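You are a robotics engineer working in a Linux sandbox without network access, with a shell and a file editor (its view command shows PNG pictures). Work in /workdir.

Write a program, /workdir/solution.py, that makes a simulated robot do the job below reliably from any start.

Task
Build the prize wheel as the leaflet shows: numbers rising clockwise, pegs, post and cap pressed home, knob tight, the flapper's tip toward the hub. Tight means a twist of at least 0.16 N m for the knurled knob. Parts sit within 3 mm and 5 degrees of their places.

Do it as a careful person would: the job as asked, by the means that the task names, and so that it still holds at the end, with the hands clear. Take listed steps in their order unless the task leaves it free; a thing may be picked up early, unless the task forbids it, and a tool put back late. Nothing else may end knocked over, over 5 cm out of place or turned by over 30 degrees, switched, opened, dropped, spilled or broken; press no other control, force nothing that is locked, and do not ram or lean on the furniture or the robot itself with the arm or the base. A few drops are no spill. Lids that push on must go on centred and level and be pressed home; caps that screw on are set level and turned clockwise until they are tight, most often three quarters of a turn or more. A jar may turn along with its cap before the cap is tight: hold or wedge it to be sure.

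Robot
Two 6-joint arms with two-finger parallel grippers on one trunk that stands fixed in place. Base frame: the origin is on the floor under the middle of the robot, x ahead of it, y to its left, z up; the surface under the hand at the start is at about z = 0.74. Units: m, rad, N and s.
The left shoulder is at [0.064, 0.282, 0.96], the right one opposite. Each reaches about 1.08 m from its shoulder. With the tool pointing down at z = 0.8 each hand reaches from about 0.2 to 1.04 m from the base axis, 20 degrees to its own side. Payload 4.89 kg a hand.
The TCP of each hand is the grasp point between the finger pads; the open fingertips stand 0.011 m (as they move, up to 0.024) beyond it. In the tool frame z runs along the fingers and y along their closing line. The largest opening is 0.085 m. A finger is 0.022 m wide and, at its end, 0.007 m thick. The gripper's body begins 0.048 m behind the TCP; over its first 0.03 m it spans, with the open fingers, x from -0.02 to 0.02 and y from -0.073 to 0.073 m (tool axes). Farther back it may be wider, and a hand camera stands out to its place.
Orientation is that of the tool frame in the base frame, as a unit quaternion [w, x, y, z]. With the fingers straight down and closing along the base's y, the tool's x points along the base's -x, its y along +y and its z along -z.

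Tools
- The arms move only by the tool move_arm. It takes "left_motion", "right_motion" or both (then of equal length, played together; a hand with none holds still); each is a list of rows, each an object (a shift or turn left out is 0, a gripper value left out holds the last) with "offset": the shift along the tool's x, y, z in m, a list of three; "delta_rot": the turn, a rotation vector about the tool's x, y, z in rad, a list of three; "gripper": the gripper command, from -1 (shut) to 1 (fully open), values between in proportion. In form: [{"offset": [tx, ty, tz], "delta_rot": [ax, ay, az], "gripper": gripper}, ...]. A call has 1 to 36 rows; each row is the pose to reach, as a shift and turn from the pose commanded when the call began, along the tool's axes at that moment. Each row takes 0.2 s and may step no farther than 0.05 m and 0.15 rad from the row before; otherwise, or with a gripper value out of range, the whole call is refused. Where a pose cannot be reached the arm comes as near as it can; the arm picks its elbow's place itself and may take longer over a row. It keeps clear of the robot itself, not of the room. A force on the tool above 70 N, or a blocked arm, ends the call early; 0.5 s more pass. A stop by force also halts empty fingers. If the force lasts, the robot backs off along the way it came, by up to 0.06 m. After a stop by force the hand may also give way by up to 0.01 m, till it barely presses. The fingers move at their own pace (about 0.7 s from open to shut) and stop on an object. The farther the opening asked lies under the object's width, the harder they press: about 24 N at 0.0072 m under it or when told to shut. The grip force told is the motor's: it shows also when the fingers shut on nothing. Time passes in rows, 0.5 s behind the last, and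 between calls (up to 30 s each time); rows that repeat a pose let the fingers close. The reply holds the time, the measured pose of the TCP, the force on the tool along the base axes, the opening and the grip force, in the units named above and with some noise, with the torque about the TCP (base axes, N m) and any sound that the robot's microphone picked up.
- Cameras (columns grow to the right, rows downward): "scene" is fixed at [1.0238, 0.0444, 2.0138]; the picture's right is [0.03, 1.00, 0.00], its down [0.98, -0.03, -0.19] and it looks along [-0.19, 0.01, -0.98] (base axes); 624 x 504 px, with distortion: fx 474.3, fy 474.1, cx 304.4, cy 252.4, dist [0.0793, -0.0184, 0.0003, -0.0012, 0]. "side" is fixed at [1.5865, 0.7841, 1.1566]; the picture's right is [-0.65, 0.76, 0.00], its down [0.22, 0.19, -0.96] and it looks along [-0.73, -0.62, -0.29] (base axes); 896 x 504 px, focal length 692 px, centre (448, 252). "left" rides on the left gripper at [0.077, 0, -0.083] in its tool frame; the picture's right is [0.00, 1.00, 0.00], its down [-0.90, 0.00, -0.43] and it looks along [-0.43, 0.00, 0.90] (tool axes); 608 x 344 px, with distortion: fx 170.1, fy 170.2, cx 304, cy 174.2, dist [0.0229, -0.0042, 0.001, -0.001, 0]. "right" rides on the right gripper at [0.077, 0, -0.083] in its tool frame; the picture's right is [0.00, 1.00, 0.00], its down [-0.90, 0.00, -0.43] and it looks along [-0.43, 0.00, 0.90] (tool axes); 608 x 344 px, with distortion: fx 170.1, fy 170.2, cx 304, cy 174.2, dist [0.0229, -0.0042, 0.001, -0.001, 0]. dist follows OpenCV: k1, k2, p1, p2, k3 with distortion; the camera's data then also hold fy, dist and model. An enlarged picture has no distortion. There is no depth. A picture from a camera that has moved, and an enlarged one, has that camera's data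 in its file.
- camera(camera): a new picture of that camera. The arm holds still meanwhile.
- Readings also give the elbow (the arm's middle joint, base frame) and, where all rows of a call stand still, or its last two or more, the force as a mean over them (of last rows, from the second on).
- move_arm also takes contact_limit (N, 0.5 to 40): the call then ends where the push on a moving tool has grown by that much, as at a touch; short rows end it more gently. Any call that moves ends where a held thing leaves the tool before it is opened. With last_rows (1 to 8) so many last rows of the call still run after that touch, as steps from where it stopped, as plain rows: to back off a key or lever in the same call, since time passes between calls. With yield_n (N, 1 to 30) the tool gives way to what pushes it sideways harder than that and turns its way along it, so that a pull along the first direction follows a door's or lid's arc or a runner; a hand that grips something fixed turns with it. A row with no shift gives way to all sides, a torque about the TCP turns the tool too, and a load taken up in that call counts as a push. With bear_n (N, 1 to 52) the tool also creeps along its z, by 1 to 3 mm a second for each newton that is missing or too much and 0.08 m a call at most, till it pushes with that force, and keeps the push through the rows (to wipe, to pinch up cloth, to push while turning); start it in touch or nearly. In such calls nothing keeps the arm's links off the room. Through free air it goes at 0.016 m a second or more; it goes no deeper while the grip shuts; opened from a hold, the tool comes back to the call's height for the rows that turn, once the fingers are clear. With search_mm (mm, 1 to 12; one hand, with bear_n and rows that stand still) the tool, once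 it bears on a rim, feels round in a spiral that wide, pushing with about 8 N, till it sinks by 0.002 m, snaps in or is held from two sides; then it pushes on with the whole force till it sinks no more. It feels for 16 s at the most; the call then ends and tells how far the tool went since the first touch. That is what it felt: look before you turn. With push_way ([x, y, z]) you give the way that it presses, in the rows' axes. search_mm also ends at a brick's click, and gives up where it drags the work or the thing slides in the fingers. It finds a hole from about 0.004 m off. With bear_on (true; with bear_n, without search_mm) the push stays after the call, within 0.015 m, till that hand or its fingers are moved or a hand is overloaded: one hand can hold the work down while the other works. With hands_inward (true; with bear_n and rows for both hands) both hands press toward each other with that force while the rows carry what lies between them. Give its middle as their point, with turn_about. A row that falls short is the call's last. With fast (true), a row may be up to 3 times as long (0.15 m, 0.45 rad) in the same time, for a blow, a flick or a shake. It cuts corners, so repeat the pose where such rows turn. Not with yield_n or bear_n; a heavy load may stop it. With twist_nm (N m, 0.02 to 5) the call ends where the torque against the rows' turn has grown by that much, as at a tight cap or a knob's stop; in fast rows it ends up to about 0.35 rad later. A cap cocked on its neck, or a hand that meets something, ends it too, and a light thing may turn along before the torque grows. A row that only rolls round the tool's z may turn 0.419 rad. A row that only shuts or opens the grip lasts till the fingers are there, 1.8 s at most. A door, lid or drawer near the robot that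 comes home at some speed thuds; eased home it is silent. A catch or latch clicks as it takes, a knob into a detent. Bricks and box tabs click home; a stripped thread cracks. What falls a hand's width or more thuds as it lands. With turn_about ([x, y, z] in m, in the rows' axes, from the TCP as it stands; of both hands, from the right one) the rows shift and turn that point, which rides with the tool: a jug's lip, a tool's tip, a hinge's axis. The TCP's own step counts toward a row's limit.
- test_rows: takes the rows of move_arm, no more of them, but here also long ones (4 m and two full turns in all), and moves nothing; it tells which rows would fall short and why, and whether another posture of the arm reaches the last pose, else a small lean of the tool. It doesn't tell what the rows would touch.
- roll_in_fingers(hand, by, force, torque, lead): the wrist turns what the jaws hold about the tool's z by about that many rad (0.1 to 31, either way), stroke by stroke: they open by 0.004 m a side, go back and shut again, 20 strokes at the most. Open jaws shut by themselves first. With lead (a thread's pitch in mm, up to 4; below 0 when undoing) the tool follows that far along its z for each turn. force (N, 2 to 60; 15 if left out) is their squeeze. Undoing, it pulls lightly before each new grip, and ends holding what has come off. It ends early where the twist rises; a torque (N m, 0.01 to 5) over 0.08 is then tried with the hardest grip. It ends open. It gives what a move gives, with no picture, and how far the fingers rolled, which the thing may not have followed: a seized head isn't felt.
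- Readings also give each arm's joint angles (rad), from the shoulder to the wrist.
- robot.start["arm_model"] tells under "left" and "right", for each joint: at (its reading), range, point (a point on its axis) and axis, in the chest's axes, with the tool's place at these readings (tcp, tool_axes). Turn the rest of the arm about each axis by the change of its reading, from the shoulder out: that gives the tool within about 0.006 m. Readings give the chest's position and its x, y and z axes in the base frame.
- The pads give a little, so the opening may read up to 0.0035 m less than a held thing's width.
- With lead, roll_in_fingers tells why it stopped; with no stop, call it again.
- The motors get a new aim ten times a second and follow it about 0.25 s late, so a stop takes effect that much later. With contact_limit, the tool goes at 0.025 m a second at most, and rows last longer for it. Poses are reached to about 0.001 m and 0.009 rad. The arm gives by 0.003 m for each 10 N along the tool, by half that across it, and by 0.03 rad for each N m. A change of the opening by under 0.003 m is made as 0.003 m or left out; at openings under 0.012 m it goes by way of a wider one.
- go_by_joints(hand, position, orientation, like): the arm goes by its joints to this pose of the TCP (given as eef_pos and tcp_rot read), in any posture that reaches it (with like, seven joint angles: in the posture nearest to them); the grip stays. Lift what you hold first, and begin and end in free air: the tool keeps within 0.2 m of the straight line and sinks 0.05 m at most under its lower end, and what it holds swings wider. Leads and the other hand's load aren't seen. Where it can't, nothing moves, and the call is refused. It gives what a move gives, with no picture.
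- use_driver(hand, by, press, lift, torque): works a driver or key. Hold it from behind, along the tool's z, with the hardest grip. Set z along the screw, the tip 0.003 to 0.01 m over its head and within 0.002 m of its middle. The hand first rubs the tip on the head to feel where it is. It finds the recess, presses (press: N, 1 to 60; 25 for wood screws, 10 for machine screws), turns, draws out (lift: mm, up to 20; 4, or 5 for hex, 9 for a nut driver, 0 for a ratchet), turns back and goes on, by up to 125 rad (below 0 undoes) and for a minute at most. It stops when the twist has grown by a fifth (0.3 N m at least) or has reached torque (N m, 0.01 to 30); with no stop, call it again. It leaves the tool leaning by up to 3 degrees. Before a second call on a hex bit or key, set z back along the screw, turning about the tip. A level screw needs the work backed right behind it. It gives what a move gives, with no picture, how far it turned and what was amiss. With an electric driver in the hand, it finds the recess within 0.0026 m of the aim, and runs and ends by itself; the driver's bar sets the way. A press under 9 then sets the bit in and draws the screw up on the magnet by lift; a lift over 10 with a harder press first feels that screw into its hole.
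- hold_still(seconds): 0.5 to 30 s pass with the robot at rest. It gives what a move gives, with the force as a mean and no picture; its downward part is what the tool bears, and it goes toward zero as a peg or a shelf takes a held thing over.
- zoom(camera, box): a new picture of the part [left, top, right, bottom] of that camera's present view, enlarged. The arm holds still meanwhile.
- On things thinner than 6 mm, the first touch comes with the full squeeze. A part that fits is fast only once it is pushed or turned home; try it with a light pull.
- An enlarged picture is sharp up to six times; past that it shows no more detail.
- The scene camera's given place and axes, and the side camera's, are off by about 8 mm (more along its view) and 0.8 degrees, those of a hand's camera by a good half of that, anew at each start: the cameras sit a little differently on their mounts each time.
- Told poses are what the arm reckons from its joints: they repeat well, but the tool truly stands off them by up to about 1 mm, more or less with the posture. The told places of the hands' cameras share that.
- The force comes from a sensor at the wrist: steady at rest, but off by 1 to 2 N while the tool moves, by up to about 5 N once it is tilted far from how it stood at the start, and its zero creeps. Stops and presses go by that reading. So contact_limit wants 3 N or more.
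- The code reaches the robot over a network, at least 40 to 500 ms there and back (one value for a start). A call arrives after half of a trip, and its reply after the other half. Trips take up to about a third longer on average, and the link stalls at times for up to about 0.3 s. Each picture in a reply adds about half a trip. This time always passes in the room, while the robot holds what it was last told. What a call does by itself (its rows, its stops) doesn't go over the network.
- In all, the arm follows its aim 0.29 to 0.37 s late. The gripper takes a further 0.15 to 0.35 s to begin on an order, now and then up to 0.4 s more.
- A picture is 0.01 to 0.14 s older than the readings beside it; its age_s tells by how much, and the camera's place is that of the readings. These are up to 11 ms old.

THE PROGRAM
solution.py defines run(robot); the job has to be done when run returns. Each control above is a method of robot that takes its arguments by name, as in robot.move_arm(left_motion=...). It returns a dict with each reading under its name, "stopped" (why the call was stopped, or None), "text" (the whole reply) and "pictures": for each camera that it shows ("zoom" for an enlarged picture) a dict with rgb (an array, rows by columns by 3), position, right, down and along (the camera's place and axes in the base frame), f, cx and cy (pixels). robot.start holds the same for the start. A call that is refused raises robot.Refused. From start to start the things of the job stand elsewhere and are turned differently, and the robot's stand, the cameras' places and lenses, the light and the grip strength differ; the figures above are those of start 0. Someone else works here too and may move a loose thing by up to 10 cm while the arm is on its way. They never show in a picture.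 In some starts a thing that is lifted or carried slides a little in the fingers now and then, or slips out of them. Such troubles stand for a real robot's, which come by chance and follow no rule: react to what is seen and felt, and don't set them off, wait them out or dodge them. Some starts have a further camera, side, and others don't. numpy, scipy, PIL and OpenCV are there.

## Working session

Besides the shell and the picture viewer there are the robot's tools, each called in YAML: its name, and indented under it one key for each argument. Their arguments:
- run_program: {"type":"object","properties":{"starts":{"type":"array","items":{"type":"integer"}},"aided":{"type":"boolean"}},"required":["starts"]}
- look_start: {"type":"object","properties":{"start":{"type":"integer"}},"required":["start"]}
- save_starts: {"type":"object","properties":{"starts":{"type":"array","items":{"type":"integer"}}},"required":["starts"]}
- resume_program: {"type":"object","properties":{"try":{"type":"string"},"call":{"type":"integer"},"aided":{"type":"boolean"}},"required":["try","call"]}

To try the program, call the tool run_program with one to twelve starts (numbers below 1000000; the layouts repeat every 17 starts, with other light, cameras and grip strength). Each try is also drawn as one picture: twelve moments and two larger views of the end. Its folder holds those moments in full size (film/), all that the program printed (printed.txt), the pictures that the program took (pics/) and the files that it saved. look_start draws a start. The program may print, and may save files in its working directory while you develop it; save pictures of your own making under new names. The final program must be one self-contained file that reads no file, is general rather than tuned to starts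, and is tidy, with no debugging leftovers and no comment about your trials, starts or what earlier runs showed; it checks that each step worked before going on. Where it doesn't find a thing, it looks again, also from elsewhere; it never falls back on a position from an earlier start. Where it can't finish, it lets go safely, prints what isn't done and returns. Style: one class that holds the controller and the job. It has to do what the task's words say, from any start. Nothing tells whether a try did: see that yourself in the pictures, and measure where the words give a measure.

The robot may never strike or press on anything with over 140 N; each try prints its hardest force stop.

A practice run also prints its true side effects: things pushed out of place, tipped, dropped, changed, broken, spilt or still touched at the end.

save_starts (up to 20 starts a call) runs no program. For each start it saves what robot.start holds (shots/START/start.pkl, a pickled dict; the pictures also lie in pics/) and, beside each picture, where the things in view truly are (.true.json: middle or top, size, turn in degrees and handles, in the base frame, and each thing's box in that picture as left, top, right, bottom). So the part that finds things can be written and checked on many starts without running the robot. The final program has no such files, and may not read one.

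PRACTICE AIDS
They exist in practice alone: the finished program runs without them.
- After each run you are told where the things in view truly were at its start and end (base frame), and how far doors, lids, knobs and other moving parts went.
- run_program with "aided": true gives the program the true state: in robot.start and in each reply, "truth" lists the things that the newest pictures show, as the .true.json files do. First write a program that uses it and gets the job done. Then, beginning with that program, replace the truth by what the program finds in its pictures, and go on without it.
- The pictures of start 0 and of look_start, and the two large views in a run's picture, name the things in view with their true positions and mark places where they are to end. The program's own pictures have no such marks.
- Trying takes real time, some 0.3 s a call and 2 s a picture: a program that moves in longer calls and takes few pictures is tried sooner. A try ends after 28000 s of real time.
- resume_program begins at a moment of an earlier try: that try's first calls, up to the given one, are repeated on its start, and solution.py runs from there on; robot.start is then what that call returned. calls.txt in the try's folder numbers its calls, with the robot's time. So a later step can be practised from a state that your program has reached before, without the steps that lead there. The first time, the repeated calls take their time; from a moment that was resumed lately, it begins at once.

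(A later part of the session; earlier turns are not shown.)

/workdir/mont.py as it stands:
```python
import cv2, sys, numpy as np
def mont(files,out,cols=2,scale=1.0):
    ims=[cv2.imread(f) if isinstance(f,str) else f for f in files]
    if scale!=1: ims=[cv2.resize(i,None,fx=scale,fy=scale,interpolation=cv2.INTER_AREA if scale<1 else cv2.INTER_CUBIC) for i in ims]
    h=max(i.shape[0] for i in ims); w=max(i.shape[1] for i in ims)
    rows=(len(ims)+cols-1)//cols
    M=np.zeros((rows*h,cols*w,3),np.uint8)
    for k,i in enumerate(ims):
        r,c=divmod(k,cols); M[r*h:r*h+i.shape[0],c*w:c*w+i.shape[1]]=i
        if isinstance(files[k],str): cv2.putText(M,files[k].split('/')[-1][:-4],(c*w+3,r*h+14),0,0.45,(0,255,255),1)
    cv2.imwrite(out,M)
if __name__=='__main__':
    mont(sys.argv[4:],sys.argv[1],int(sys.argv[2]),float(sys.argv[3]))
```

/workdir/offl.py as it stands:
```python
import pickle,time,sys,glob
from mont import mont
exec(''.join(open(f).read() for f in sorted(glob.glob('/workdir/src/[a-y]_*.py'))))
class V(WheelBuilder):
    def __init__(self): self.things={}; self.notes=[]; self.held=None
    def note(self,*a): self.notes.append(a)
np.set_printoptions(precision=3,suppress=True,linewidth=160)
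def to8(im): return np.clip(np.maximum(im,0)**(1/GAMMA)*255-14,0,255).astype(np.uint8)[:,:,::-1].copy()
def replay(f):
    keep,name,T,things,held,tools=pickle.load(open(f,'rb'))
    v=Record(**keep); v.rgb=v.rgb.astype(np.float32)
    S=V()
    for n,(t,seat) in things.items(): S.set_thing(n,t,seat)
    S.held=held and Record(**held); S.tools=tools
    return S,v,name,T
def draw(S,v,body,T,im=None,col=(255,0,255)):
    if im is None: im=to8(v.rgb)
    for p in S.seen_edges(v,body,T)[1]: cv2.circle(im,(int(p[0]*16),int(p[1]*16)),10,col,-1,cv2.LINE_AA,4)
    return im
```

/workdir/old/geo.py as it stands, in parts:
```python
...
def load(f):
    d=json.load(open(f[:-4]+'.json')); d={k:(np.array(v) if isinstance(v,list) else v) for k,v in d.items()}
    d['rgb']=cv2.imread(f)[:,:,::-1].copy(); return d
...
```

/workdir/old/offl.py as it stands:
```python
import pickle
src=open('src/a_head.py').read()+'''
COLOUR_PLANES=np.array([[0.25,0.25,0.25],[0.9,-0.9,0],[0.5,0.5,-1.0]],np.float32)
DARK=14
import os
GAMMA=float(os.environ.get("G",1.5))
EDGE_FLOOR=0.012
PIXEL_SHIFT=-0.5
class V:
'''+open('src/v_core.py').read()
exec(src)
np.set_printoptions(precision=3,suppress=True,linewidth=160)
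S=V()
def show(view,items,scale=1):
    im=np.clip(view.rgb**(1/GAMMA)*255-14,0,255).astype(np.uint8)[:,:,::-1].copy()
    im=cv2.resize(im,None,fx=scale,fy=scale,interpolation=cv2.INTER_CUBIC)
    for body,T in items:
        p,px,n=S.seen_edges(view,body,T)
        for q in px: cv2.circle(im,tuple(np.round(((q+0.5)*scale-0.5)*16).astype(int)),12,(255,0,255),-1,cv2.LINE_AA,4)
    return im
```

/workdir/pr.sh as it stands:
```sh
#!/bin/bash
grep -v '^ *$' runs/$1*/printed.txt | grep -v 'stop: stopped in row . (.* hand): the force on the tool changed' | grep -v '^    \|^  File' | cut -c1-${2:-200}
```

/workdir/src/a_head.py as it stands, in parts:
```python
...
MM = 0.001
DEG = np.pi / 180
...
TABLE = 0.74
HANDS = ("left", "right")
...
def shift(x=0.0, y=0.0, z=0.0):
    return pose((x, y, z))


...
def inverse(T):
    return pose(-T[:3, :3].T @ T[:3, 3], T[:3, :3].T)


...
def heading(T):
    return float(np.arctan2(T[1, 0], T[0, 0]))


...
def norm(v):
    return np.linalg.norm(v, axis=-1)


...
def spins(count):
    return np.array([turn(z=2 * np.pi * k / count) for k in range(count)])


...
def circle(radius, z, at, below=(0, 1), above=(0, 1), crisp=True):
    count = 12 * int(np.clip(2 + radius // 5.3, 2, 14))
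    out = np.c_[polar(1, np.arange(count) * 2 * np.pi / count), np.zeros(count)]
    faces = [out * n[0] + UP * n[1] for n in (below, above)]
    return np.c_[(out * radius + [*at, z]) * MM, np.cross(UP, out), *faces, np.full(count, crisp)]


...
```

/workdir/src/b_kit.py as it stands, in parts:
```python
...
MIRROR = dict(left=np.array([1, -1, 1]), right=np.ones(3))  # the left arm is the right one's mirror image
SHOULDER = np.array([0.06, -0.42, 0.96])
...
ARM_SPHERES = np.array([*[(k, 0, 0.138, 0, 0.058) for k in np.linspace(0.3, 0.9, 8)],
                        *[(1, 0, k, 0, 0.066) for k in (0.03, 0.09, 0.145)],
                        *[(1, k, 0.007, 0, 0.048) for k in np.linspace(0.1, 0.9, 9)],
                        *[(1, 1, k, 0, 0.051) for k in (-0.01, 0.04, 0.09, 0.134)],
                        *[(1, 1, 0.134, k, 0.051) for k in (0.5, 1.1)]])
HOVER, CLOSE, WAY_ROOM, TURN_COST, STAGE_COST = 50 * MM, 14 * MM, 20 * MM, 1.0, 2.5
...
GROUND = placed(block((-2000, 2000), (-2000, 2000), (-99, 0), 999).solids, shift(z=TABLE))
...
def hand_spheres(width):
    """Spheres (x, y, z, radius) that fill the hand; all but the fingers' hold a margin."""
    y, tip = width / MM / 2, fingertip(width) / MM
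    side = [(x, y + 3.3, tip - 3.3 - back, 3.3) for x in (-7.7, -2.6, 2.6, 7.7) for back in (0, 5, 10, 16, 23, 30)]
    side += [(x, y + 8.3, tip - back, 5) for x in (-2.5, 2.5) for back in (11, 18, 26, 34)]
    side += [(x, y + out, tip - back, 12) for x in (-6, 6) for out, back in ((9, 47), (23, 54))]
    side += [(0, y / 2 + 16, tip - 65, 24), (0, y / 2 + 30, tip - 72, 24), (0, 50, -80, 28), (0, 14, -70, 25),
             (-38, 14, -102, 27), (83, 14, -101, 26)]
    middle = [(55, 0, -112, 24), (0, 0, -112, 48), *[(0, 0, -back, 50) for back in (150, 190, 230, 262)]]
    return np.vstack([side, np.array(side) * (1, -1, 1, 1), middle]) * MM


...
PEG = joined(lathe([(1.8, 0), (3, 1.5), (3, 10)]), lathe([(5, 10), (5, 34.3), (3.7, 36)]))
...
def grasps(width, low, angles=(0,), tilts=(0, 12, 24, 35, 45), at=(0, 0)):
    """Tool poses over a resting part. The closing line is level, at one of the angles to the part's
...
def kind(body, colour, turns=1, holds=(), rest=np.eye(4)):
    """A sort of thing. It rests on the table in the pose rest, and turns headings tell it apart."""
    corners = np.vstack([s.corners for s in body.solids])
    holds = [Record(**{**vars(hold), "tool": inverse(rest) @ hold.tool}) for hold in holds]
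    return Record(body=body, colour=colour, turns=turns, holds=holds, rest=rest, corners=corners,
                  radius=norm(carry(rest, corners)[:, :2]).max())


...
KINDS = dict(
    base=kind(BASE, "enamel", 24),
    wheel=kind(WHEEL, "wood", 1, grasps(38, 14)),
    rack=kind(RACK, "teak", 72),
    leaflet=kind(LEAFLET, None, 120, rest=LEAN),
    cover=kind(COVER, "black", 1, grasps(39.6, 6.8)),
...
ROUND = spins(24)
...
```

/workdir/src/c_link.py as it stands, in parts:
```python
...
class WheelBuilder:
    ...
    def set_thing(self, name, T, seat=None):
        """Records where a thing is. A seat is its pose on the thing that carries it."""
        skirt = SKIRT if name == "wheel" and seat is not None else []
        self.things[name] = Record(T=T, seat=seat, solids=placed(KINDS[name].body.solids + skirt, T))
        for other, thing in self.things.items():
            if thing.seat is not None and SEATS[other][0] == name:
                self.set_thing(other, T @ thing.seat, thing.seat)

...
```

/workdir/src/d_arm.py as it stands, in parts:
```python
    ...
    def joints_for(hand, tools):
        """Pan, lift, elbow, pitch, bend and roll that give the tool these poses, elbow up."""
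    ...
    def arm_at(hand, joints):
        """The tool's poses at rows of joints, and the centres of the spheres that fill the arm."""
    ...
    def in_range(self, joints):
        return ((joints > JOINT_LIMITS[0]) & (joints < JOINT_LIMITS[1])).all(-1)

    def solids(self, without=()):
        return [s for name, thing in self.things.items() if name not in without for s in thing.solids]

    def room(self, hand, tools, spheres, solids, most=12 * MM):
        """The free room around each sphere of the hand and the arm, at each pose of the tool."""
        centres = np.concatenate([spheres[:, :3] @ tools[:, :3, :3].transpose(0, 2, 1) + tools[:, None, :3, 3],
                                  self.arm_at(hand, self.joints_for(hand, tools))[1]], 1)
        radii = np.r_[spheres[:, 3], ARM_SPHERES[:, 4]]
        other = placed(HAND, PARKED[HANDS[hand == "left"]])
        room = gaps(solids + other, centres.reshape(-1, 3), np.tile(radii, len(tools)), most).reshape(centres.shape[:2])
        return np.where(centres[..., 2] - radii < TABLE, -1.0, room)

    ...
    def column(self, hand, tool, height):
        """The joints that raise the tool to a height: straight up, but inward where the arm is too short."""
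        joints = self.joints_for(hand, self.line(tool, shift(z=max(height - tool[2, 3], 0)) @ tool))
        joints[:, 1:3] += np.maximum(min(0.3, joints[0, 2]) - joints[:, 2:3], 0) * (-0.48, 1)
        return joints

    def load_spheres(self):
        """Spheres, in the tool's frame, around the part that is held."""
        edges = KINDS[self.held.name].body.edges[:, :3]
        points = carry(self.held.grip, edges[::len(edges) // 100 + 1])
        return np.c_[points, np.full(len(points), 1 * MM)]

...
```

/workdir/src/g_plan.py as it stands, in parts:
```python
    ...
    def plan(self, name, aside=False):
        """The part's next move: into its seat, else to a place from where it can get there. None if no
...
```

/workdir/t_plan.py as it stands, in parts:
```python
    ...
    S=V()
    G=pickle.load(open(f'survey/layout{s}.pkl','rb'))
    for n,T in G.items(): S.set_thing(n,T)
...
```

View /workdir/view/m.png

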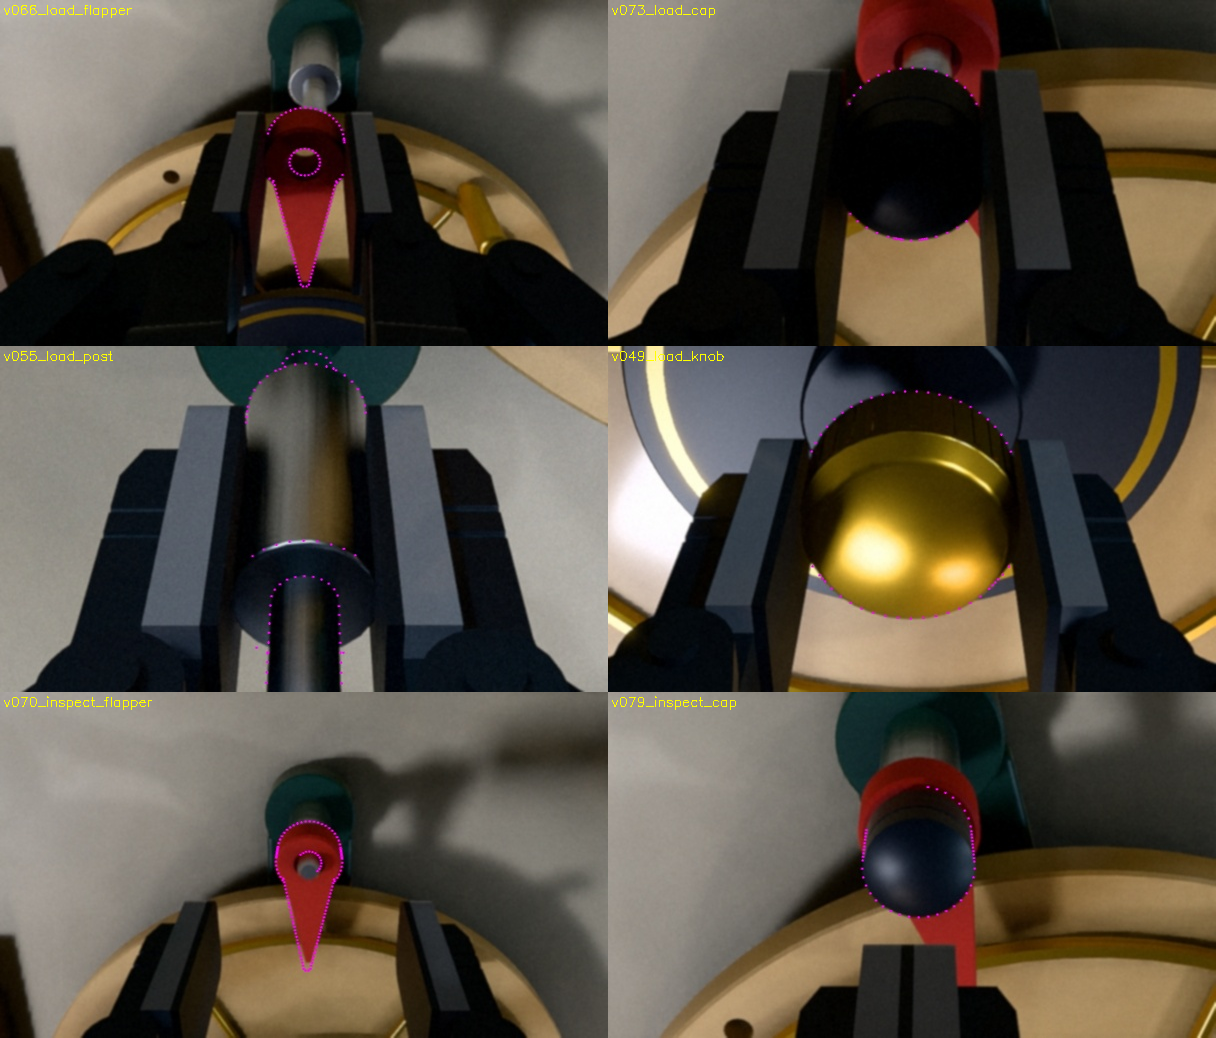

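```bash
cd /workdir; python3 - <<'E'
p='src/b_kit.py'; s=open(p).read()
s=s.replace('''                        *[(1, k, 0.007, 0, 0.048) for k in np.linspace(0.1, 0.9, 9)],
                        *[(1, 1, k, 0, 0.051) for k in (-0.01, 0.04, 0.09, 0.134)],
                        *[(1, 1, 0.134, k, 0.051) for k in (0.5, 1.1)]])''','''                        *[(1, k, 0.007, 0, 0.05) for k in np.linspace(0.1, 0.9, 9)], (1, 1, 0, 0, 0.072),
                        *[(1, 1, k, 0, 0.055) for k in (-0.025, 0.05, 0.09)],
                        *[(1, 1, 0.134, k, 0.055) for k in (-0.25, 0.1, 0.5, 1.1)]])''')
s=s.replace("for back in (150, 190, 230, 262)]]","for back in (150, 190, 230, 270)]]")
open(p,'w').write(s)
p='src/d_arm.py'; s=open(p).read()
s=s.replace('''        return np.where(centres[..., 2] - radii < TABLE, -1.0, room)''','''        over_table = centres[..., 2] - radii - TABLE - np.where(radii > 40 * MM, 15 * MM, 0)
        return np.where((over_table < 0) | (radii > 20 * MM), np.minimum(room, over_table), room)''')
open(p,'w').write(s)
E
(time python3 t_plan.py 0 2 4 6 8 10 12 14 16) > view/p0.txt 2>&1 &
(time python3 t_plan.py 1 3 5 7 9 11 13 15) > view/p1.txt 2>&1; wait; cat view/p0.txt view/p1.txt
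```

```text
0 8s EARLY peg3:R+0/2.5>(0.50,0.34) peg2:L+25/2.3T30 peg1:R+0/2.8>(0.38,-0.53) peg5:R-20/3.9>(0.54,-0.32) peg5:R+45/1.4T-60
2 14s EARLY peg4:R+0/2.5>(0.53,-0.59) seg3:L+0/1.3T120 seg5:L+0/1.3T120 peg6:R+25/1.3 peg2:L+0/2.7>(0.49,0.30) peg1:R+20/2.8>(0.53,-0.59) peg5:R+0/3.7>(0.49,0.30) peg5:L+45/1.3T60 peg3:R+0/2.8>(0.47,-0.63) knob:L-12/2.7>(0.51,0.28)
4 8s EARLY peg5:L+35/2.8>(0.55,0.26) seg2:L+0/1.3T120 seg3:L-12/1.5T90 peg4:R+0/2.8>(0.43,-0.57) peg3:R+0/3.7>(0.49,0.30) peg3:L+45/1.3T-60 peg2:R+0/2.9>(0.43,-0.48) knob:L+0/2.5>(0.63,0.06)
6 4s seg3:L+0/1.2T-90 seg5:L-12/1.5T60 NONE-segment 6(1.04,0.18) peg6:L+25/1.0 peg4:L+25/2.8T-30 peg1:R+20/2.9>(0.43,-0.42) knob:L-45/3.5>(0.57,0.24)
8 4s seg5:L-35/1.3 seg6:L-24/1.7T90 peg1:L+25/1.9T-60 peg5:R-15/2.9>(0.44,-0.46)
10 6s seg2:R+24/1.0 peg6:L+25/1.4 peg5:L+0/2.7>(0.43,0.44) peg1:R+0/2.8>(0.43,-0.38) peg2:L-40/3.1>(0.52,0.26) NONE-peg 4(0.61,-0.06)
12 3s beag:L-45/1.0 EARLY peg6:R+0/2.5>(0.54,0.10) peg4:R+25/1.6 peg2:L+0/2.8>(0.60,0.14) peg1:R+0/3.8>(0.60,0.14) peg1:L+45/1.3T60
14 2s EARLY peg5:R-20/2.6>(0.49,-0.46) seg2:L+0/1.2T90 seg6:L-24/1.7T-30 peg1:R+25/2.3T60 peg2:R+20/2.7>(0.51,0.23) knob:L-24/3.0>(0.57,0.29)
16 3s EARLY seg6:R+0/2.5>(0.58,0.08) EARLY peg2:L+0/2.5>(0.44,0.28) EARLY peg6:R+0/2.5>(0.38,-0.47) peg5:R+25/1.9T60 peg1:R+0/2.7>(0.44,0.29)

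real	0m53.005s
user	0m59.155s
sys	0m0.207s
1 10s peg1:R+0/2.6>(0.25,0.38) peg5:L+0/2.6>(0.25,-0.16) peg4:L+0/2.8>(0.30,0.09) peg6:R+0/2.9>(0.25,-0.15)
3 3s NONE-peg 2(0.51,-0.10) NONE-peg 3(0.48,-0.09)
5 9s EARLY peg2:R+0/2.5>(0.38,-0.45) EARLY peg4:R+0/2.5>(0.44,-0.34) EARLY peg6:R-15/2.6>(0.52,-0.32) peg1:R-15/2.9>(0.46,0.31) peg5:R-15/3.9>(0.46,-0.30) peg5:R+45/1.4T-90
7 4s EARLY peg3:R-40/2.8>(0.58,-0.49) EARLY peg6:R+0/2.5>(0.67,0.10) NONE-segment 2(1.06,0.32) seg3:L+0/1.2T90 seg5:L+0/1.2T-90 NONE-segment 6(1.07,0.17) peg5:L+35/1.5T60
9 3s beag:L-35/1.0 seg4:L-35/1.9T-90 seg5:L-24/1.7T-60 peg1:R+0/2.9>(0.60,0.24) NONE-peg 3(1.01,-0.14) NONE-peg 4(0.63,-0.25)
11 7s NONE-segment 3(1.00,0.11) peg3:R+0/2.8>(0.48,-0.46) peg4:R+0/3.8>(0.60,0.25) peg4:L+45/1.3T60 peg2:R-20/3.0>(0.48,-0.58) NONE-knob(1.01,-0.09) NONE-flapper(0.92,0.08)
13 3s EARLY peg5:R+0/2.5>(0.38,-0.45) EARLY peg6:R+0/2.5>(0.56,0.11) peg1:L+35/1.6T60
15 4s NONE-segment 5(1.04,0.10) NONE-segment 6(1.02,-0.04) peg3:R+45/1.6T30 peg5:L+0/2.8>(0.38,0.29)

real	0m43.127s
user	0m43.485s
sys	0m0.168s
```

```bash
cd /workdir; ls view survey pics | head -120 | tr '\n' ' '
```

```text
pics:  survey: 0.pkl 1.pkl 10.pkl 11.pkl 12.pkl 13.pkl 14.pkl 15.pkl 16.pkl 2.pkl 3.pkl 4.pkl 5.pkl 6.pkl 7.pkl 8.pkl 9.pkl found0.pkl found1.pkl found10.pkl found11.pkl found12.pkl found13.pkl found14.pkl found15.pkl found16.pkl found2.pkl found3.pkl found4.pkl found5.pkl found6.pkl found7.pkl found8.pkl found9.pkl layout0.pkl layout1.pkl layout10.pkl layout11.pkl layout12.pkl layout13.pkl layout14.pkl layout15.pkl layout16.pkl layout2.pkl layout3.pkl layout4.pkl layout5.pkl layout6.pkl layout7.pkl layout8.pkl layout9.pkl  view: a.png b.png c.png d.png d1.py e1.py f0.png f1.png f10.png f11.png f12.png f13.png f14.png f15.png f16.png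 f2.png f3.png f4.png f5.png f6.png f7.png f8.png f9.png m.png o0.png o1.png o10.png o11.png o12.png o13.png o14.png o15.png o16.png o2.png o3.png o4.png o5.png o6.png o7.png o8.png o9.png p0.txt p1.txt scenes0.png scenes1.png scenes2.png st.pkl t1.py t2.py t3.py x1.py 
```

```bash
cd /workdir; cat > view/d2.py <<'E'
import sys; sys.path.insert(0,'/workdir')
from offl import *
ims=[]
bad={3:['peg 2','peg 3'],6:['segment 6'],7:['segment 2','segment 6'],9:['peg 3','peg 4'],10:['peg 4'],11:['segment 3','knob','flapper'],15:['segment 5','segment 6']}
for s in bad:
    S=V(); G=pickle.load(open(f'survey/layout{s}.pkl','rb'))
    for n,T in G.items(): S.set_thing(n,T)
    im=np.full((420,480,3),255,np.uint8)
    px=lambda p: np.int32(np.c_[240-p[:,1]*400,420-(p[:,0]-0.15)*400]*8)
    for n,t in S.things.items():
        for b in t.solids:
            cv2.polylines(im,[cv2.convexHull(px(b.corners))],True,(0,0,255) if n in bad[s] else (90,90,90),1,cv2.LINE_AA,3)
    cv2.circle(im,tuple(map(int,px(G['base'][None,:3,3])[0]//8)),int(0.118*400),(255,150,0))
    cv2.putText(im,str(s),(5,20),0,0.7,(0,0,0))
    ims.append(im)
    for n in bad[s]:
        T=G[n]; print(s,n,T[:2,3],'heading %.0f'%(heading(T@inverse(KINDS[n].rest))/DEG),[round(norm(T[:2,3]-(SHOULDER*MIRROR[h])[:2]),3) for h in HANDS])
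ims+=[ims[0]*0+255]*2
cv2.imwrite('view/m.png',cv2.vconcat([cv2.hconcat(ims[k:k+3]) for k in (0,3,6)]))
E
python3 view/d2.py
```

```text
3 peg 2 [ 0.51  -0.096] heading -163 [np.float64(0.684), np.float64(0.555)]
3 peg 3 [ 0.483 -0.092] heading 47 [np.float64(0.664), np.float64(0.535)]
6 segment 6 [1.036 0.176] heading 7 [np.float64(1.006), np.float64(1.143)]
7 segment 2 [1.059 0.324] heading 157 [np.float64(1.004), np.float64(1.246)]
7 segment 6 [1.068 0.171] heading -176 [np.float64(1.039), np.float64(1.169)]
9 peg 3 [ 1.007 -0.139] heading 46 [np.float64(1.1), np.float64(0.988)]
9 peg 4 [ 0.633 -0.251] heading 42 [np.float64(0.882), np.float64(0.598)]
10 peg 4 [ 0.608 -0.058] heading -125 [np.float64(0.727), np.float64(0.657)]
11 segment 3 [1.004 0.114] heading 162 [np.float64(0.992), np.float64(1.084)]
11 knob [ 1.015 -0.085] heading 0 [np.float64(1.08), np.float64(1.012)]
11 flapper [0.919 0.078] heading -110 [np.float64(0.925), np.float64(0.993)]
15 segment 5 [1.042 0.101] heading 178 [np.float64(1.033), np.float64(1.112)]
15 segment 6 [ 1.02  -0.035] heading 161 [np.float64(1.063), np.float64(1.034)]
```

View /workdir/view/m.png

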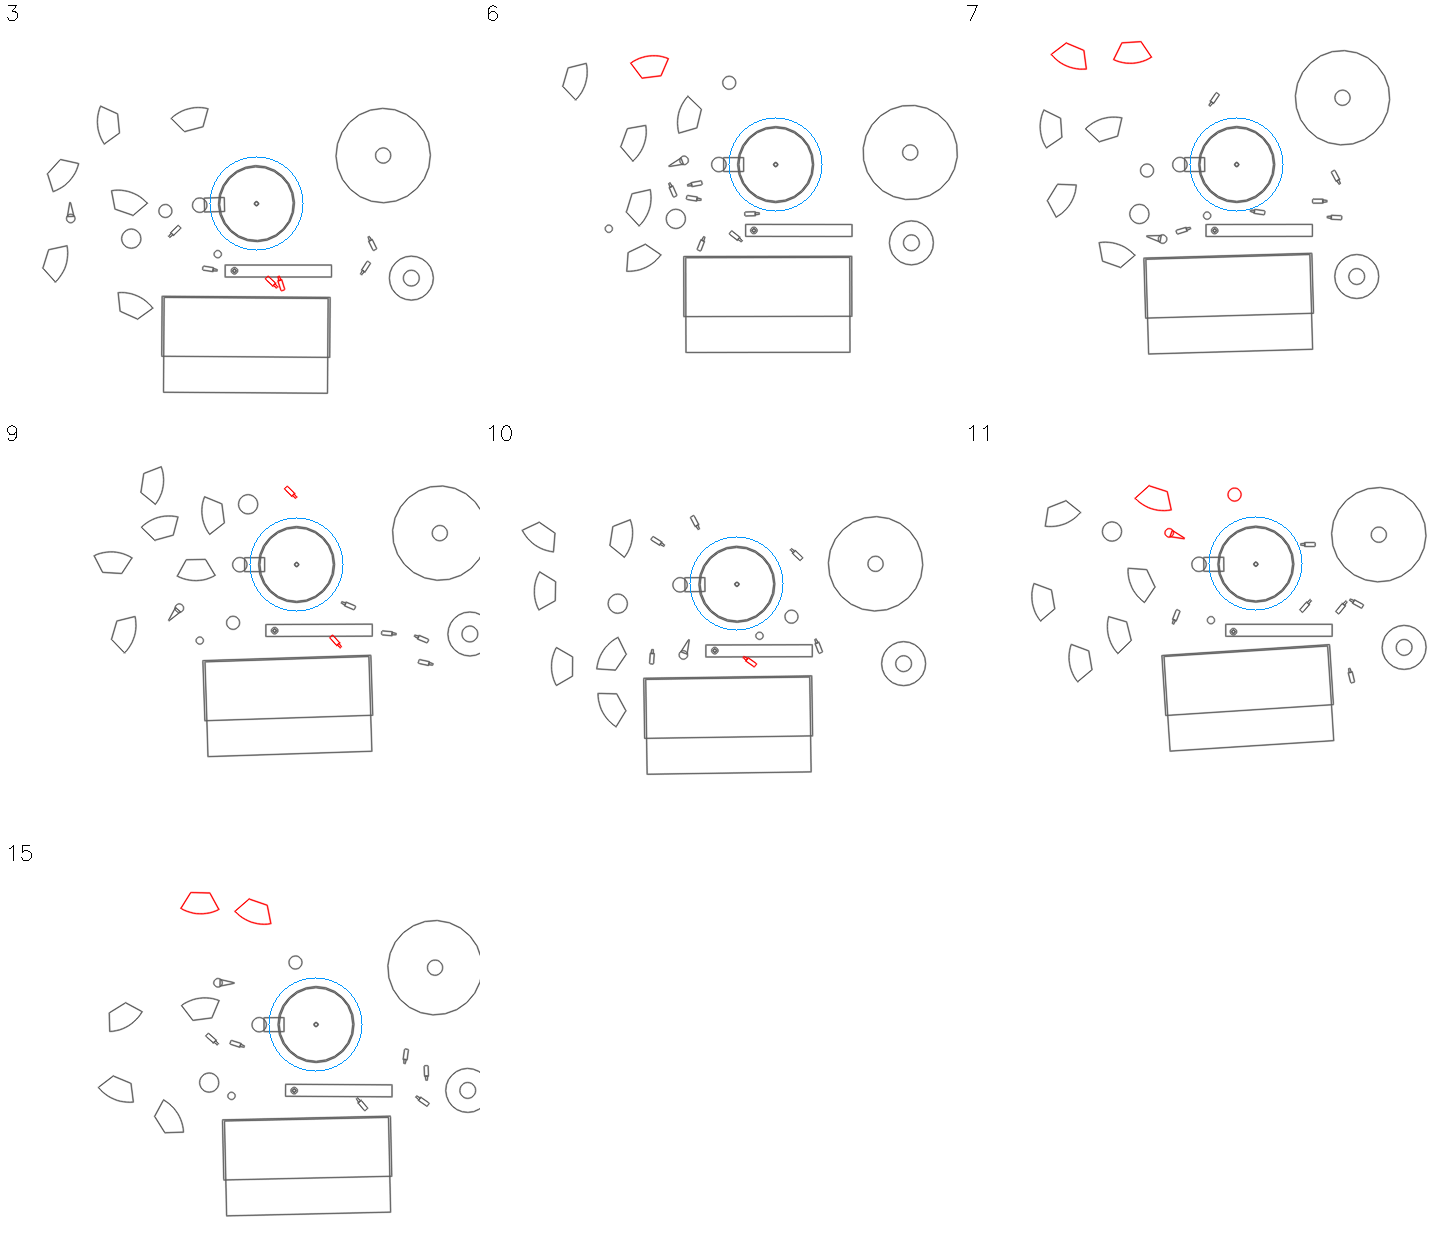

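```bash
cd /workdir; cat > view/d3.py <<'E'
import sys; sys.path.insert(0,'/workdir')
from offl import *
for s,n,holds in [(11,'knob',grasps(32.6,2,tilts=(24,35,45,55,62))),(9,'peg 3',None),(11,'flapper',grasps(21.2,1.8,(0,30,-30,150,180,210)))]+[(s,n,None) for s,n in [(3,'peg 2'),(3,'peg 3'),(9,'peg 4'),(10,'peg 4')]]:
    S=V(); G=pickle.load(open(f'survey/layout{s}.pkl','rb'))
    for m,T in G.items(): S.set_thing(m,T)
    sort=KINDS[n]
    if holds is None:
        holds=[]
        for a in (-30,-15,0,15,30):
            for x in (-2,9,16,22):
                for h in grasps(10+22*abs(np.sin(a*DEG)),0.8,(a,a+180),(0,15,25,35,45,55),(x,0)): h.tag=(a,x); holds.append(h)
        holds=kind(PEG,'brass',24,holds,sort.rest).holds
    poses=G[n]@ROUND if sort.turns==1 else G[n][None]
    res=[]
    for hand in HANDS:
        for h in holds:
            tools=poses@h.tool
            ok=S.in_range(S.joints_for(hand,tools))&S.in_range(S.joints_for(hand,shift(z=HOVER)@tools))
            if not ok.any(): continue
            sp=hand_spheres(h.width+6*MM)
            r=S.room(hand,tools[ok],sp,S.solids([n]))
            k=r.min(1).argmax(); j=r[k].argmin()
            who=min((m for m in G if m!=n),key=lambda m:S.room(hand,tools[ok][k][None],sp,S.things[m].solids)[0][j])
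            res.append((round(r[k].min()*1000,1),hand,round(h.tilt/DEG),getattr(h,'tag',''),(sp[j]*1000).round().tolist() if j<len(sp) else ARM_SPHERES[j-len(sp)].tolist(),who))
    res.sort(key=lambda r:-r[0])
    print(s,n,len(res))
    for r in res[:5]: print('   ',r)
E
python3 view/d3.py
```

```text
11 knob 8
    (np.float64(0.7), 'right', 45, '', [1.0, 0.2, 0.007, 0.0, 0.05], 'leaflet')
    (np.float64(-2.9), 'right', -35, '', [1.0, 0.0, 0.03, 0.0, 0.066], 'leaflet')
    (np.float64(-2.9), 'right', 35, '', [1.0, 0.0, 0.03, 0.0, 0.066], 'leaflet')
    (np.float64(-6.6), 'right', -45, '', [83.0, 14.0, -101.0, 26.0], 'base')
    (np.float64(-10.3), 'right', 55, '', [1.0, 0.0, 0.03, 0.0, 0.066], 'leaflet')
9 peg 3 90
    (np.float64(6.2), 'right', 45, (-15, -2), [1.0, 0.0, 0.145, 0.0, 0.066], 'leaflet')
    (np.float64(2.3), 'right', -35, (-30, -2), [1.0, 0.0, 0.09, 0.0, 0.066], 'leaflet')
    (np.float64(1.7), 'right', -35, (-15, -2), [1.0, 0.0, 0.145, 0.0, 0.066], 'leaflet')
    (np.float64(1.7), 'right', 35, (-15, -2), [1.0, 0.0, 0.145, 0.0, 0.066], 'leaflet')
    (np.float64(-1.8), 'right', -45, (0, -2), [1.0, 0.0, 0.145, 0.0, 0.066], 'leaflet')
11 flapper 26
    (np.float64(12.0), 'left', -35, '', [-8.0, 17.0, 20.0, 3.0], 'base')
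    (np.float64(12.0), 'left', -24, '', [-8.0, 17.0, 20.0, 3.0], 'base')
    (np.float64(12.0), 'left', -12, '', [-8.0, 17.0, 20.0, 3.0], 'base')
    (np.float64(12.0), 'left', 12, '', [-8.0, 17.0, 20.0, 3.0], 'base')
    (np.float64(12.0), 'left', 24, '', [-8.0, 17.0, 20.0, 3.0], 'base')
3 peg 2 816
    (np.float64(5.0), 'left', 45, (15, 16), [8.0, 14.0, 20.0, 3.0], 'leaflet')
    (np.float64(5.0), 'right', 45, (15, 16), [8.0, 14.0, 20.0, 3.0], 'leaflet')
    (np.float64(4.9), 'left', 55, (0, 22), [-6.0, -17.0, -23.0, 12.0], 'rack')
    (np.float64(4.9), 'left', 55, (15, 16), [-6.0, -20.0, -23.0, 12.0], 'rack')
    (np.float64(4.9), 'right', 55, (0, 22), [-6.0, -17.0, -23.0, 12.0], 'rack')
3 peg 3 811
    (np.float64(-2.0), 'left', 25, (-15, -2), [-3.0, -14.0, 20.0, 3.0], 'peg 2')
    (np.float64(-2.0), 'left', 35, (-15, -2), [-8.0, -14.0, 10.0, 3.0], 'rack')
    (np.float64(-2.0), 'left', -35, (-15, -2), [8.0, 14.0, 10.0, 3.0], 'rack')
    (np.float64(-2.0), 'left', -25, (-15, -2), [3.0, 14.0, 20.0, 3.0], 'peg 2')
    (np.float64(-2.0), 'right', 25, (-15, -2), [-3.0, -14.0, 20.0, 3.0], 'peg 2')
9 peg 4 702
    (np.float64(4.6), 'right', 15, (-30, -2), [-8.0, -17.0, 10.0, 3.0], 'rack')
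    (np.float64(2.8), 'right', 25, (-30, -2), [-8.0, -17.0, 4.0, 3.0], 'rack')
    (np.float64(1.9), 'left', 15, (-15, -2), [-8.0, -14.0, 10.0, 3.0], 'rack')
    (np.float64(1.9), 'left', -15, (-15, -2), [8.0, 14.0, 10.0, 3.0], 'rack')
    (np.float64(1.9), 'right', 15, (-15, -2), [-8.0, -14.0, 10.0, 3.0], 'rack')
10 peg 4 836
    (np.float64(7.8), 'left', -15, (-30, 16), [-8.0, -17.0, 20.0, 3.0], 'leaflet')
    (np.float64(7.8), 'left', 15, (-30, 16), [8.0, 17.0, 20.0, 3.0], 'leaflet')
    (np.float64(7.8), 'right', 15, (-30, 16), [8.0, 17.0, 20.0, 3.0], 'leaflet')
    (np.float64(7.3), 'left', 0, (-30, 22), [8.0, 17.0, 20.0, 3.0], 'rack')
    (np.float64(7.0), 'left', -25, (-30, 22), [-8.0, -17.0, 20.0, 3.0], 'leaflet')
```

```bash
cd /workdir; cat > view/d3.py <<'E'
import sys; sys.path.insert(0,'/workdir')
from offl import *
s,n=11,'knob'
S=V(); G=pickle.load(open(f'survey/layout{s}.pkl','rb'))
for m,T in G.items(): S.set_thing(m,T)
print(G['leaflet'][:3,3],G['base'][:3,3],[b.corners.max(0) for b in S.things['leaflet'].solids])
for h in grasps(32.6,2,tilts=(35,45,55,65)):
  if h.tilt>0:
    tools=G[n]@spins(72)@h.tool
    J=S.joints_for('right',tools); ok=S.in_range(J)
    sp=hand_spheres(h.width+6*MM)
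    r=S.room('right',tools[ok],sp,S.solids([n]),0.05)
    for k in range(0,ok.sum(),2):
        j=r[k].argmin()
        C=S.arm_at('right',J[ok][k][None])[1][0]
        print(round(h.tilt/DEG),J[ok][k],'%.0f'%(r[k,len(sp):].min()*1000),'%.0f'%(r[k,:len(sp)].min()*1000),C[8])
E
python3 view/d3.py
```

```text
[ 0.626 -0.113  0.74 ] [ 0.841 -0.138  0.74 ] [array([0.639, 0.096, 0.997]), array([0.636, 0.091, 0.995])]
35 [ 0.288  1.486  0.291 -0.515  1.915 -2.604] -44 38 [ 0.457 -0.271  0.996]
35 [ 0.264  1.41   0.461 -0.567  1.813 -2.782] -29 38 [ 0.457 -0.282  1.028]
35 [ 0.237  1.369  0.557 -0.599  1.701 -2.953] -14 38 [ 0.458 -0.293  1.045]
35 [ 0.165  1.335  0.628 -0.592  1.412  2.911] -2 38 [ 0.463 -0.323  1.059]
35 [ 0.138  1.344  0.6   -0.556  1.302  2.738] -6 38 [ 0.466 -0.333  1.055]
35 [ 0.114  1.368  0.535 -0.499  1.202  2.557] -15 38 [ 0.47  -0.343  1.046]
35 [ 0.093  1.414  0.42  -0.422  1.115  2.366] -32 37 [ 0.475 -0.351  1.026]
45 [ 0.326  1.502  0.357 -0.63   2.077 -2.555] -49 29 [ 0.452 -0.256  0.989]
45 [ 0.298  1.42   0.547 -0.705  1.95  -2.731] -37 32 [ 0.453 -0.268  1.024]
45 [ 0.265  1.371  0.664 -0.755  1.812 -2.894] -20 30 [ 0.454 -0.282  1.044]
45 [ 0.153  1.32   0.78  -0.764  1.366  2.932] -1 29 [ 0.462 -0.328  1.066]
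45 [ 0.118  1.327  0.753 -0.72   1.224  2.772] 1 29 [ 0.466 -0.342  1.062]
45 [ 0.087  1.347  0.694 -0.65   1.094  2.599] -7 30 [ 0.47  -0.354  1.054]
45 [ 0.062  1.382  0.595 -0.553  0.98   2.407] -21 30 [ 0.475 -0.364  1.04 ]
45 [ 0.042  1.444  0.433 -0.426  0.889  2.195] -46 30 [ 0.48  -0.372  1.014]
55 [ 0.351  1.549  0.381 -0.793  2.184 -2.626] -63 13 [ 0.449 -0.246  0.969]
55 [ 0.317  1.462  0.586 -0.877  2.029 -2.789] -50 12 [ 0.452 -0.26   1.006]
55 [ 0.277  1.409  0.715 -0.929  1.861 -2.931] -38 9 [ 0.455 -0.276  1.029]
55 [ 0.142  1.353  0.844 -0.938  1.324  2.964] -13 1 [ 0.467 -0.332  1.052]
55 [ 0.1    1.362  0.815 -0.892  1.152  2.825] -13 9 [ 0.471 -0.349  1.048]
55 [ 0.063  1.382  0.752 -0.816  0.993  2.667] -21 11 [ 0.475 -0.364  1.04 ]
55 [ 0.033  1.415  0.654 -0.704  0.851  2.481] -35 13 [ 0.479 -0.376  1.026]
55 [ 0.011  1.466  0.506 -0.546  0.736  2.258] -57 17 [ 0.482 -0.385  1.004]
65 [ 0.353  1.607  0.402 -1.026  2.189 -2.804] -77 -9 [ 0.448 -0.245  0.945]
65 [ 0.311  1.517  0.612 -1.087  2.001 -2.926] -59 -11 [ 0.455 -0.262  0.983]
65 [ 0.108  1.428  0.82  -1.098  1.189  2.953] -57 -14 [ 0.475 -0.345  1.021]
65 [ 0.063  1.448  0.763 -1.043  0.996  2.835] -54 -12 [ 0.479 -0.364  1.012]
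65 [ 0.025  1.483  0.668 -0.953  0.817  2.689] -61 -9 [ 0.482 -0.379  0.997]
65 [-0.003  1.53   0.535 -0.81   0.66   2.497] -72 -6 [ 0.485 -0.391  0.977]
65 [-0.023  1.595  0.345 -0.591  0.534  2.233] -83 3 [ 0.485 -0.4    0.95 ]
```

```bash
cd /workdir; cat >> offl.py <<'E'
def state(f):
    S=V(); d=pickle.load(open(f,'rb')); things=d.pop('things'); vars(S).update(d)
    for n,(T,seat) in things.items(): S.set_thing(n,T,seat)
    return S
def put(S,hand,T):
    S.reading[hand+'_eef_pos']=T[:3,3]; S.reading[hand+'_tcp_rot']=np.roll(Rotation.from_matrix(T[:3,:3]).as_quat(),1)
E
cat > view/d3.py <<'E'
import sys; sys.path.insert(0,'/workdir')
from offl import *
S=state('runs/017_start1/state0152.pkl')
for n in ['peg 1']:
    m=S.plan(n); print(m.hand,m.hold.tilt/DEG,m.cost,getattr(m,'turn',None))
    hand=m.hand
    start=shift(z=HOVER)@m.part@m.hold.tool
    put(S,hand,start); S.held=Record(hand=hand,name=n,grip=inverse(m.hold.tool),width=0.01)
    goal=shift(z=0.04)@S.things['wheel'].T@m.seat@m.hold.tool
    print(S.joints_for(hand,start),S.joints_for(hand,goal))
    spheres=np.vstack([hand_spheres(0.01),S.load_spheres()]); solids=S.solids([n])
    for height in TABLE + np.array([0.0, 0.1, 0.13, 0.16, 0.2, 0.25, 0.31, 0.38, 0.45]):
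            up, down = S.column(hand, start, height), S.column(hand, goal, height)[::-1]
            count = int(np.abs(down[0] - up[-1]) @ (1, 0.7, 0.5, 0.4, 0.3, 0.15) / 0.012) + 2
            J=np.vstack([up, np.linspace(up[-1], down[0], count), down])
            way = S.arm_at(hand, J)[0]
            room = S.room(hand, way, spheres, solids + GROUND, WAY_ROOM)
            i,j=np.unravel_index(room.argmin(),room.shape)
            print(height,room.min(),i,len(way),j,len(spheres),J[i],S.joints_for(hand,way[i]))
E
python3 view/d3.py
```

```text
right 35.0 0.0931509564072282 0.0
[ 1.035  1.003  0.87   0.611  1.578 -0.01 ] [ 0.578  0.67   2.328 -0.957  1.666  0.067]
0.74 -0.05641412043001692 84 179 90 162 [ 0.819  0.846  1.557 -0.128  1.619  0.026] [ 0.819  0.846  1.557 -0.128  1.619  0.026]
0.84 -0.04734516812885814 93 183 90 162 [ 0.806  0.826  1.587 -0.173  1.622  0.028] [ 0.806  0.826  1.587 -0.173  1.622  0.028]
0.87 -0.020966606665932266 17 198 89 162 [ 1.022  0.951  0.853  0.567  1.58  -0.008] [ 1.022  0.951  0.853  0.567  1.58  -0.008]
0.9 -0.021262588343651093 26 216 89 162 [ 1.015  0.925  0.832  0.543  1.582 -0.007] [ 1.015  0.925  0.832  0.543  1.582 -0.007]
0.94 -0.021852431083606856 38 242 189 162 [ 1.007  0.897  0.788  0.514  1.583 -0.005] [ 1.007  0.897  0.788  0.514  1.583 -0.005]
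0.99 -0.023014944102239095 49 275 189 162 [ 1.006  0.891  0.661  0.513  1.583 -0.005] [ 1.006  0.891  0.661  0.513  1.583 -0.005]
1.05 -0.02045535080342749 10 318 89 162 [ 1.035  0.963  0.815  0.611  1.578 -0.01 ] [ 1.035  0.963  0.815  0.611  1.578 -0.01 ]
1.12 -0.0204553508034276 16 345 89 162 [ 1.035  0.946  0.771  0.611  1.578 -0.01 ] [ 1.035  0.946  0.771  0.611  1.578 -0.01 ]
1.19 -0.02045535080342749 10 369 89 162 [ 1.035  0.963  0.815  0.611  1.578 -0.01 ] [ 1.035  0.963  0.815  0.611  1.578 -0.01 ]
```

```bash
cd /workdir; ls runs/002_start0/pics runs/001*/pics | head -60 | tr '\n' ' '; ls runs
```

```text
runs/002_start0/pics: 000_left.json 000_left.png 000_right.json 000_right.png 000_scene.json 000_scene.png 000_side.json 000_side.png 001_zoom.json 001_zoom.png 002_zoom.json 002_zoom.png 003_zoom.json 003_zoom.png 004_zoom.json 004_zoom.png 005_zoom.json 005_zoom.png 006_zoom.json 006_zoom.png 007_zoom.json 007_zoom.png 008_zoom.json 008_zoom.png 009_zoom.json 009_zoom.png 010_zoom.json 010_zoom.png 011_zoom.json 011_zoom.png 012_zoom.json 012_zoom.png 013_zoom.json 013_zoom.png 002_start0
003_start0
004_start0
005_start0
006_start0
006_start1
006_start10
006_start11
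006_start2
006_start3
006_start4
006_start5
006_start6
006_start7
006_start8
006_start9
007_start12
007_start13
007_start14
007_start15
007_start16
008_start0
009_start0
010_start0
011_start0
012_start0
013_start0
014_start0
015_start0
016_start0
017_start1ls: cannot access 'runs/001*/pics': No such file or directory
```

```bash
cd /workdir; python3 mont.py view/m.png 5 0.3 runs/002_start0/pics/0*_zoom.png
```

```text
(no output)
```

View /workdir/view/m.png

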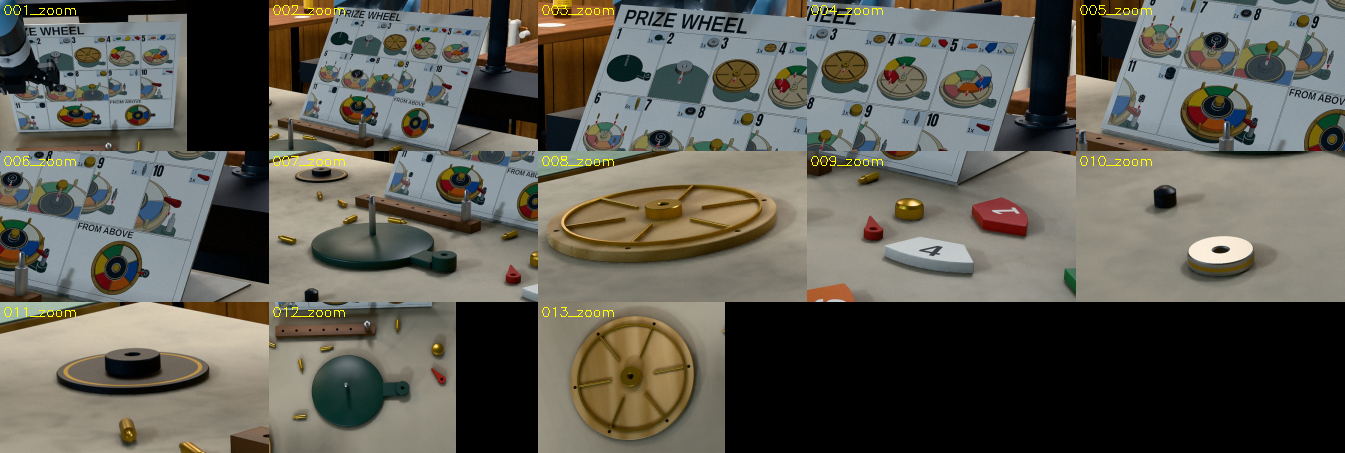

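```bash
cd /workdir; for r in 010 011; do ./pr.sh $r 170 | grep "segment" | grep "load\|down\|inspect\|search"; echo; done
```

```text
[70 126s] load segment 1 0.975 (721.0 32.3 81.5 h105.0 t0.3) v007 [ 0.23 -0.14 -0.03  0.36 -1.54  1.24]
[74 131s] down segment 1 0.05115 [-1.7  0.2  3.3] [ 0.44 -0.29  0.05 -2.28  2.35  2.85]
[88 161s] load segment 2 0.8968 (802.4 -3.0 81.6 h29.7 t1.1) v010 [-0.56  0.43  0.33 -0.45 -9.91  0.67]
[92 165s] down segment 2 -0.7718 [-0.2 -0.2  2.1] [-0.36 -0.02 -0.77 -4.95  1.35 -1.25]
[103 185s] load segment 3 0.9179 (803.5 -74.6 82.6 h-29.5 t0.0) v013 [-0.68  0.51  0.59 -1.01 -2.37 -1.38]
[107 188s] down segment 3 -0.4329 [ 0.1 -0.3  2.1] [-0.24 -0.05 -0.43  2.31  0.44  3.01]
[117 205s] load segment 4 0.6821 (740.3 -110.6 83.0 h-89.5 t2.4) v016 [ -0.88   1.33   0.23   0.07 -37.25   3.9 ]
[121 209s] down segment 4 1.449 [0.  0.8 1.6] [-0.25  0.22  1.45 -7.05 -7.58 -1.8 ]
[133 234s] load segment 5 0.969 (676.5 -75.9 82.2 h-149.3 t0.3) v019 [-0.23  0.28  0.16 -1.45 -3.42 -1.45]
[137 238s] down segment 5 0.2768 [-0.3  0.5  1.4] [ 0.39 -0.06  0.28  3.81  3.41  1.85]
[147 255s] load segment 6 0.9225 (675.3 -5.5 80.6 h152.5 t1.4) v022 [ -0.33   0.53   1.25   0.26 -31.29   1.97]
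[151 259s] down segment 6 4.822 [ 1.7  0.4 -2.7] [ 0.11 -0.77  4.83 -6.72 -4.69 -4.89]
[152 277s] searched segment 6 1.118 [-2.2  0.   4.9] [ -1.29   2.43   1.13  -5.16  -8.4  -15.64]
[154 279s] down segment 6 1.318 [ 1.6 -0.2 -3.4]

[147 255s] load segment 6 0.9487 (675.5 -7.9 82.9 h153.0 t0.7) v022 [ 0.59  0.27  0.27 -1.28 -4.04 -0.49]
[151 259s] down segment 6 -0.3033 [1000. -100. 1200.] [ 0.01 -0.49 -0.3   1.88 -0.15  4.04]
```

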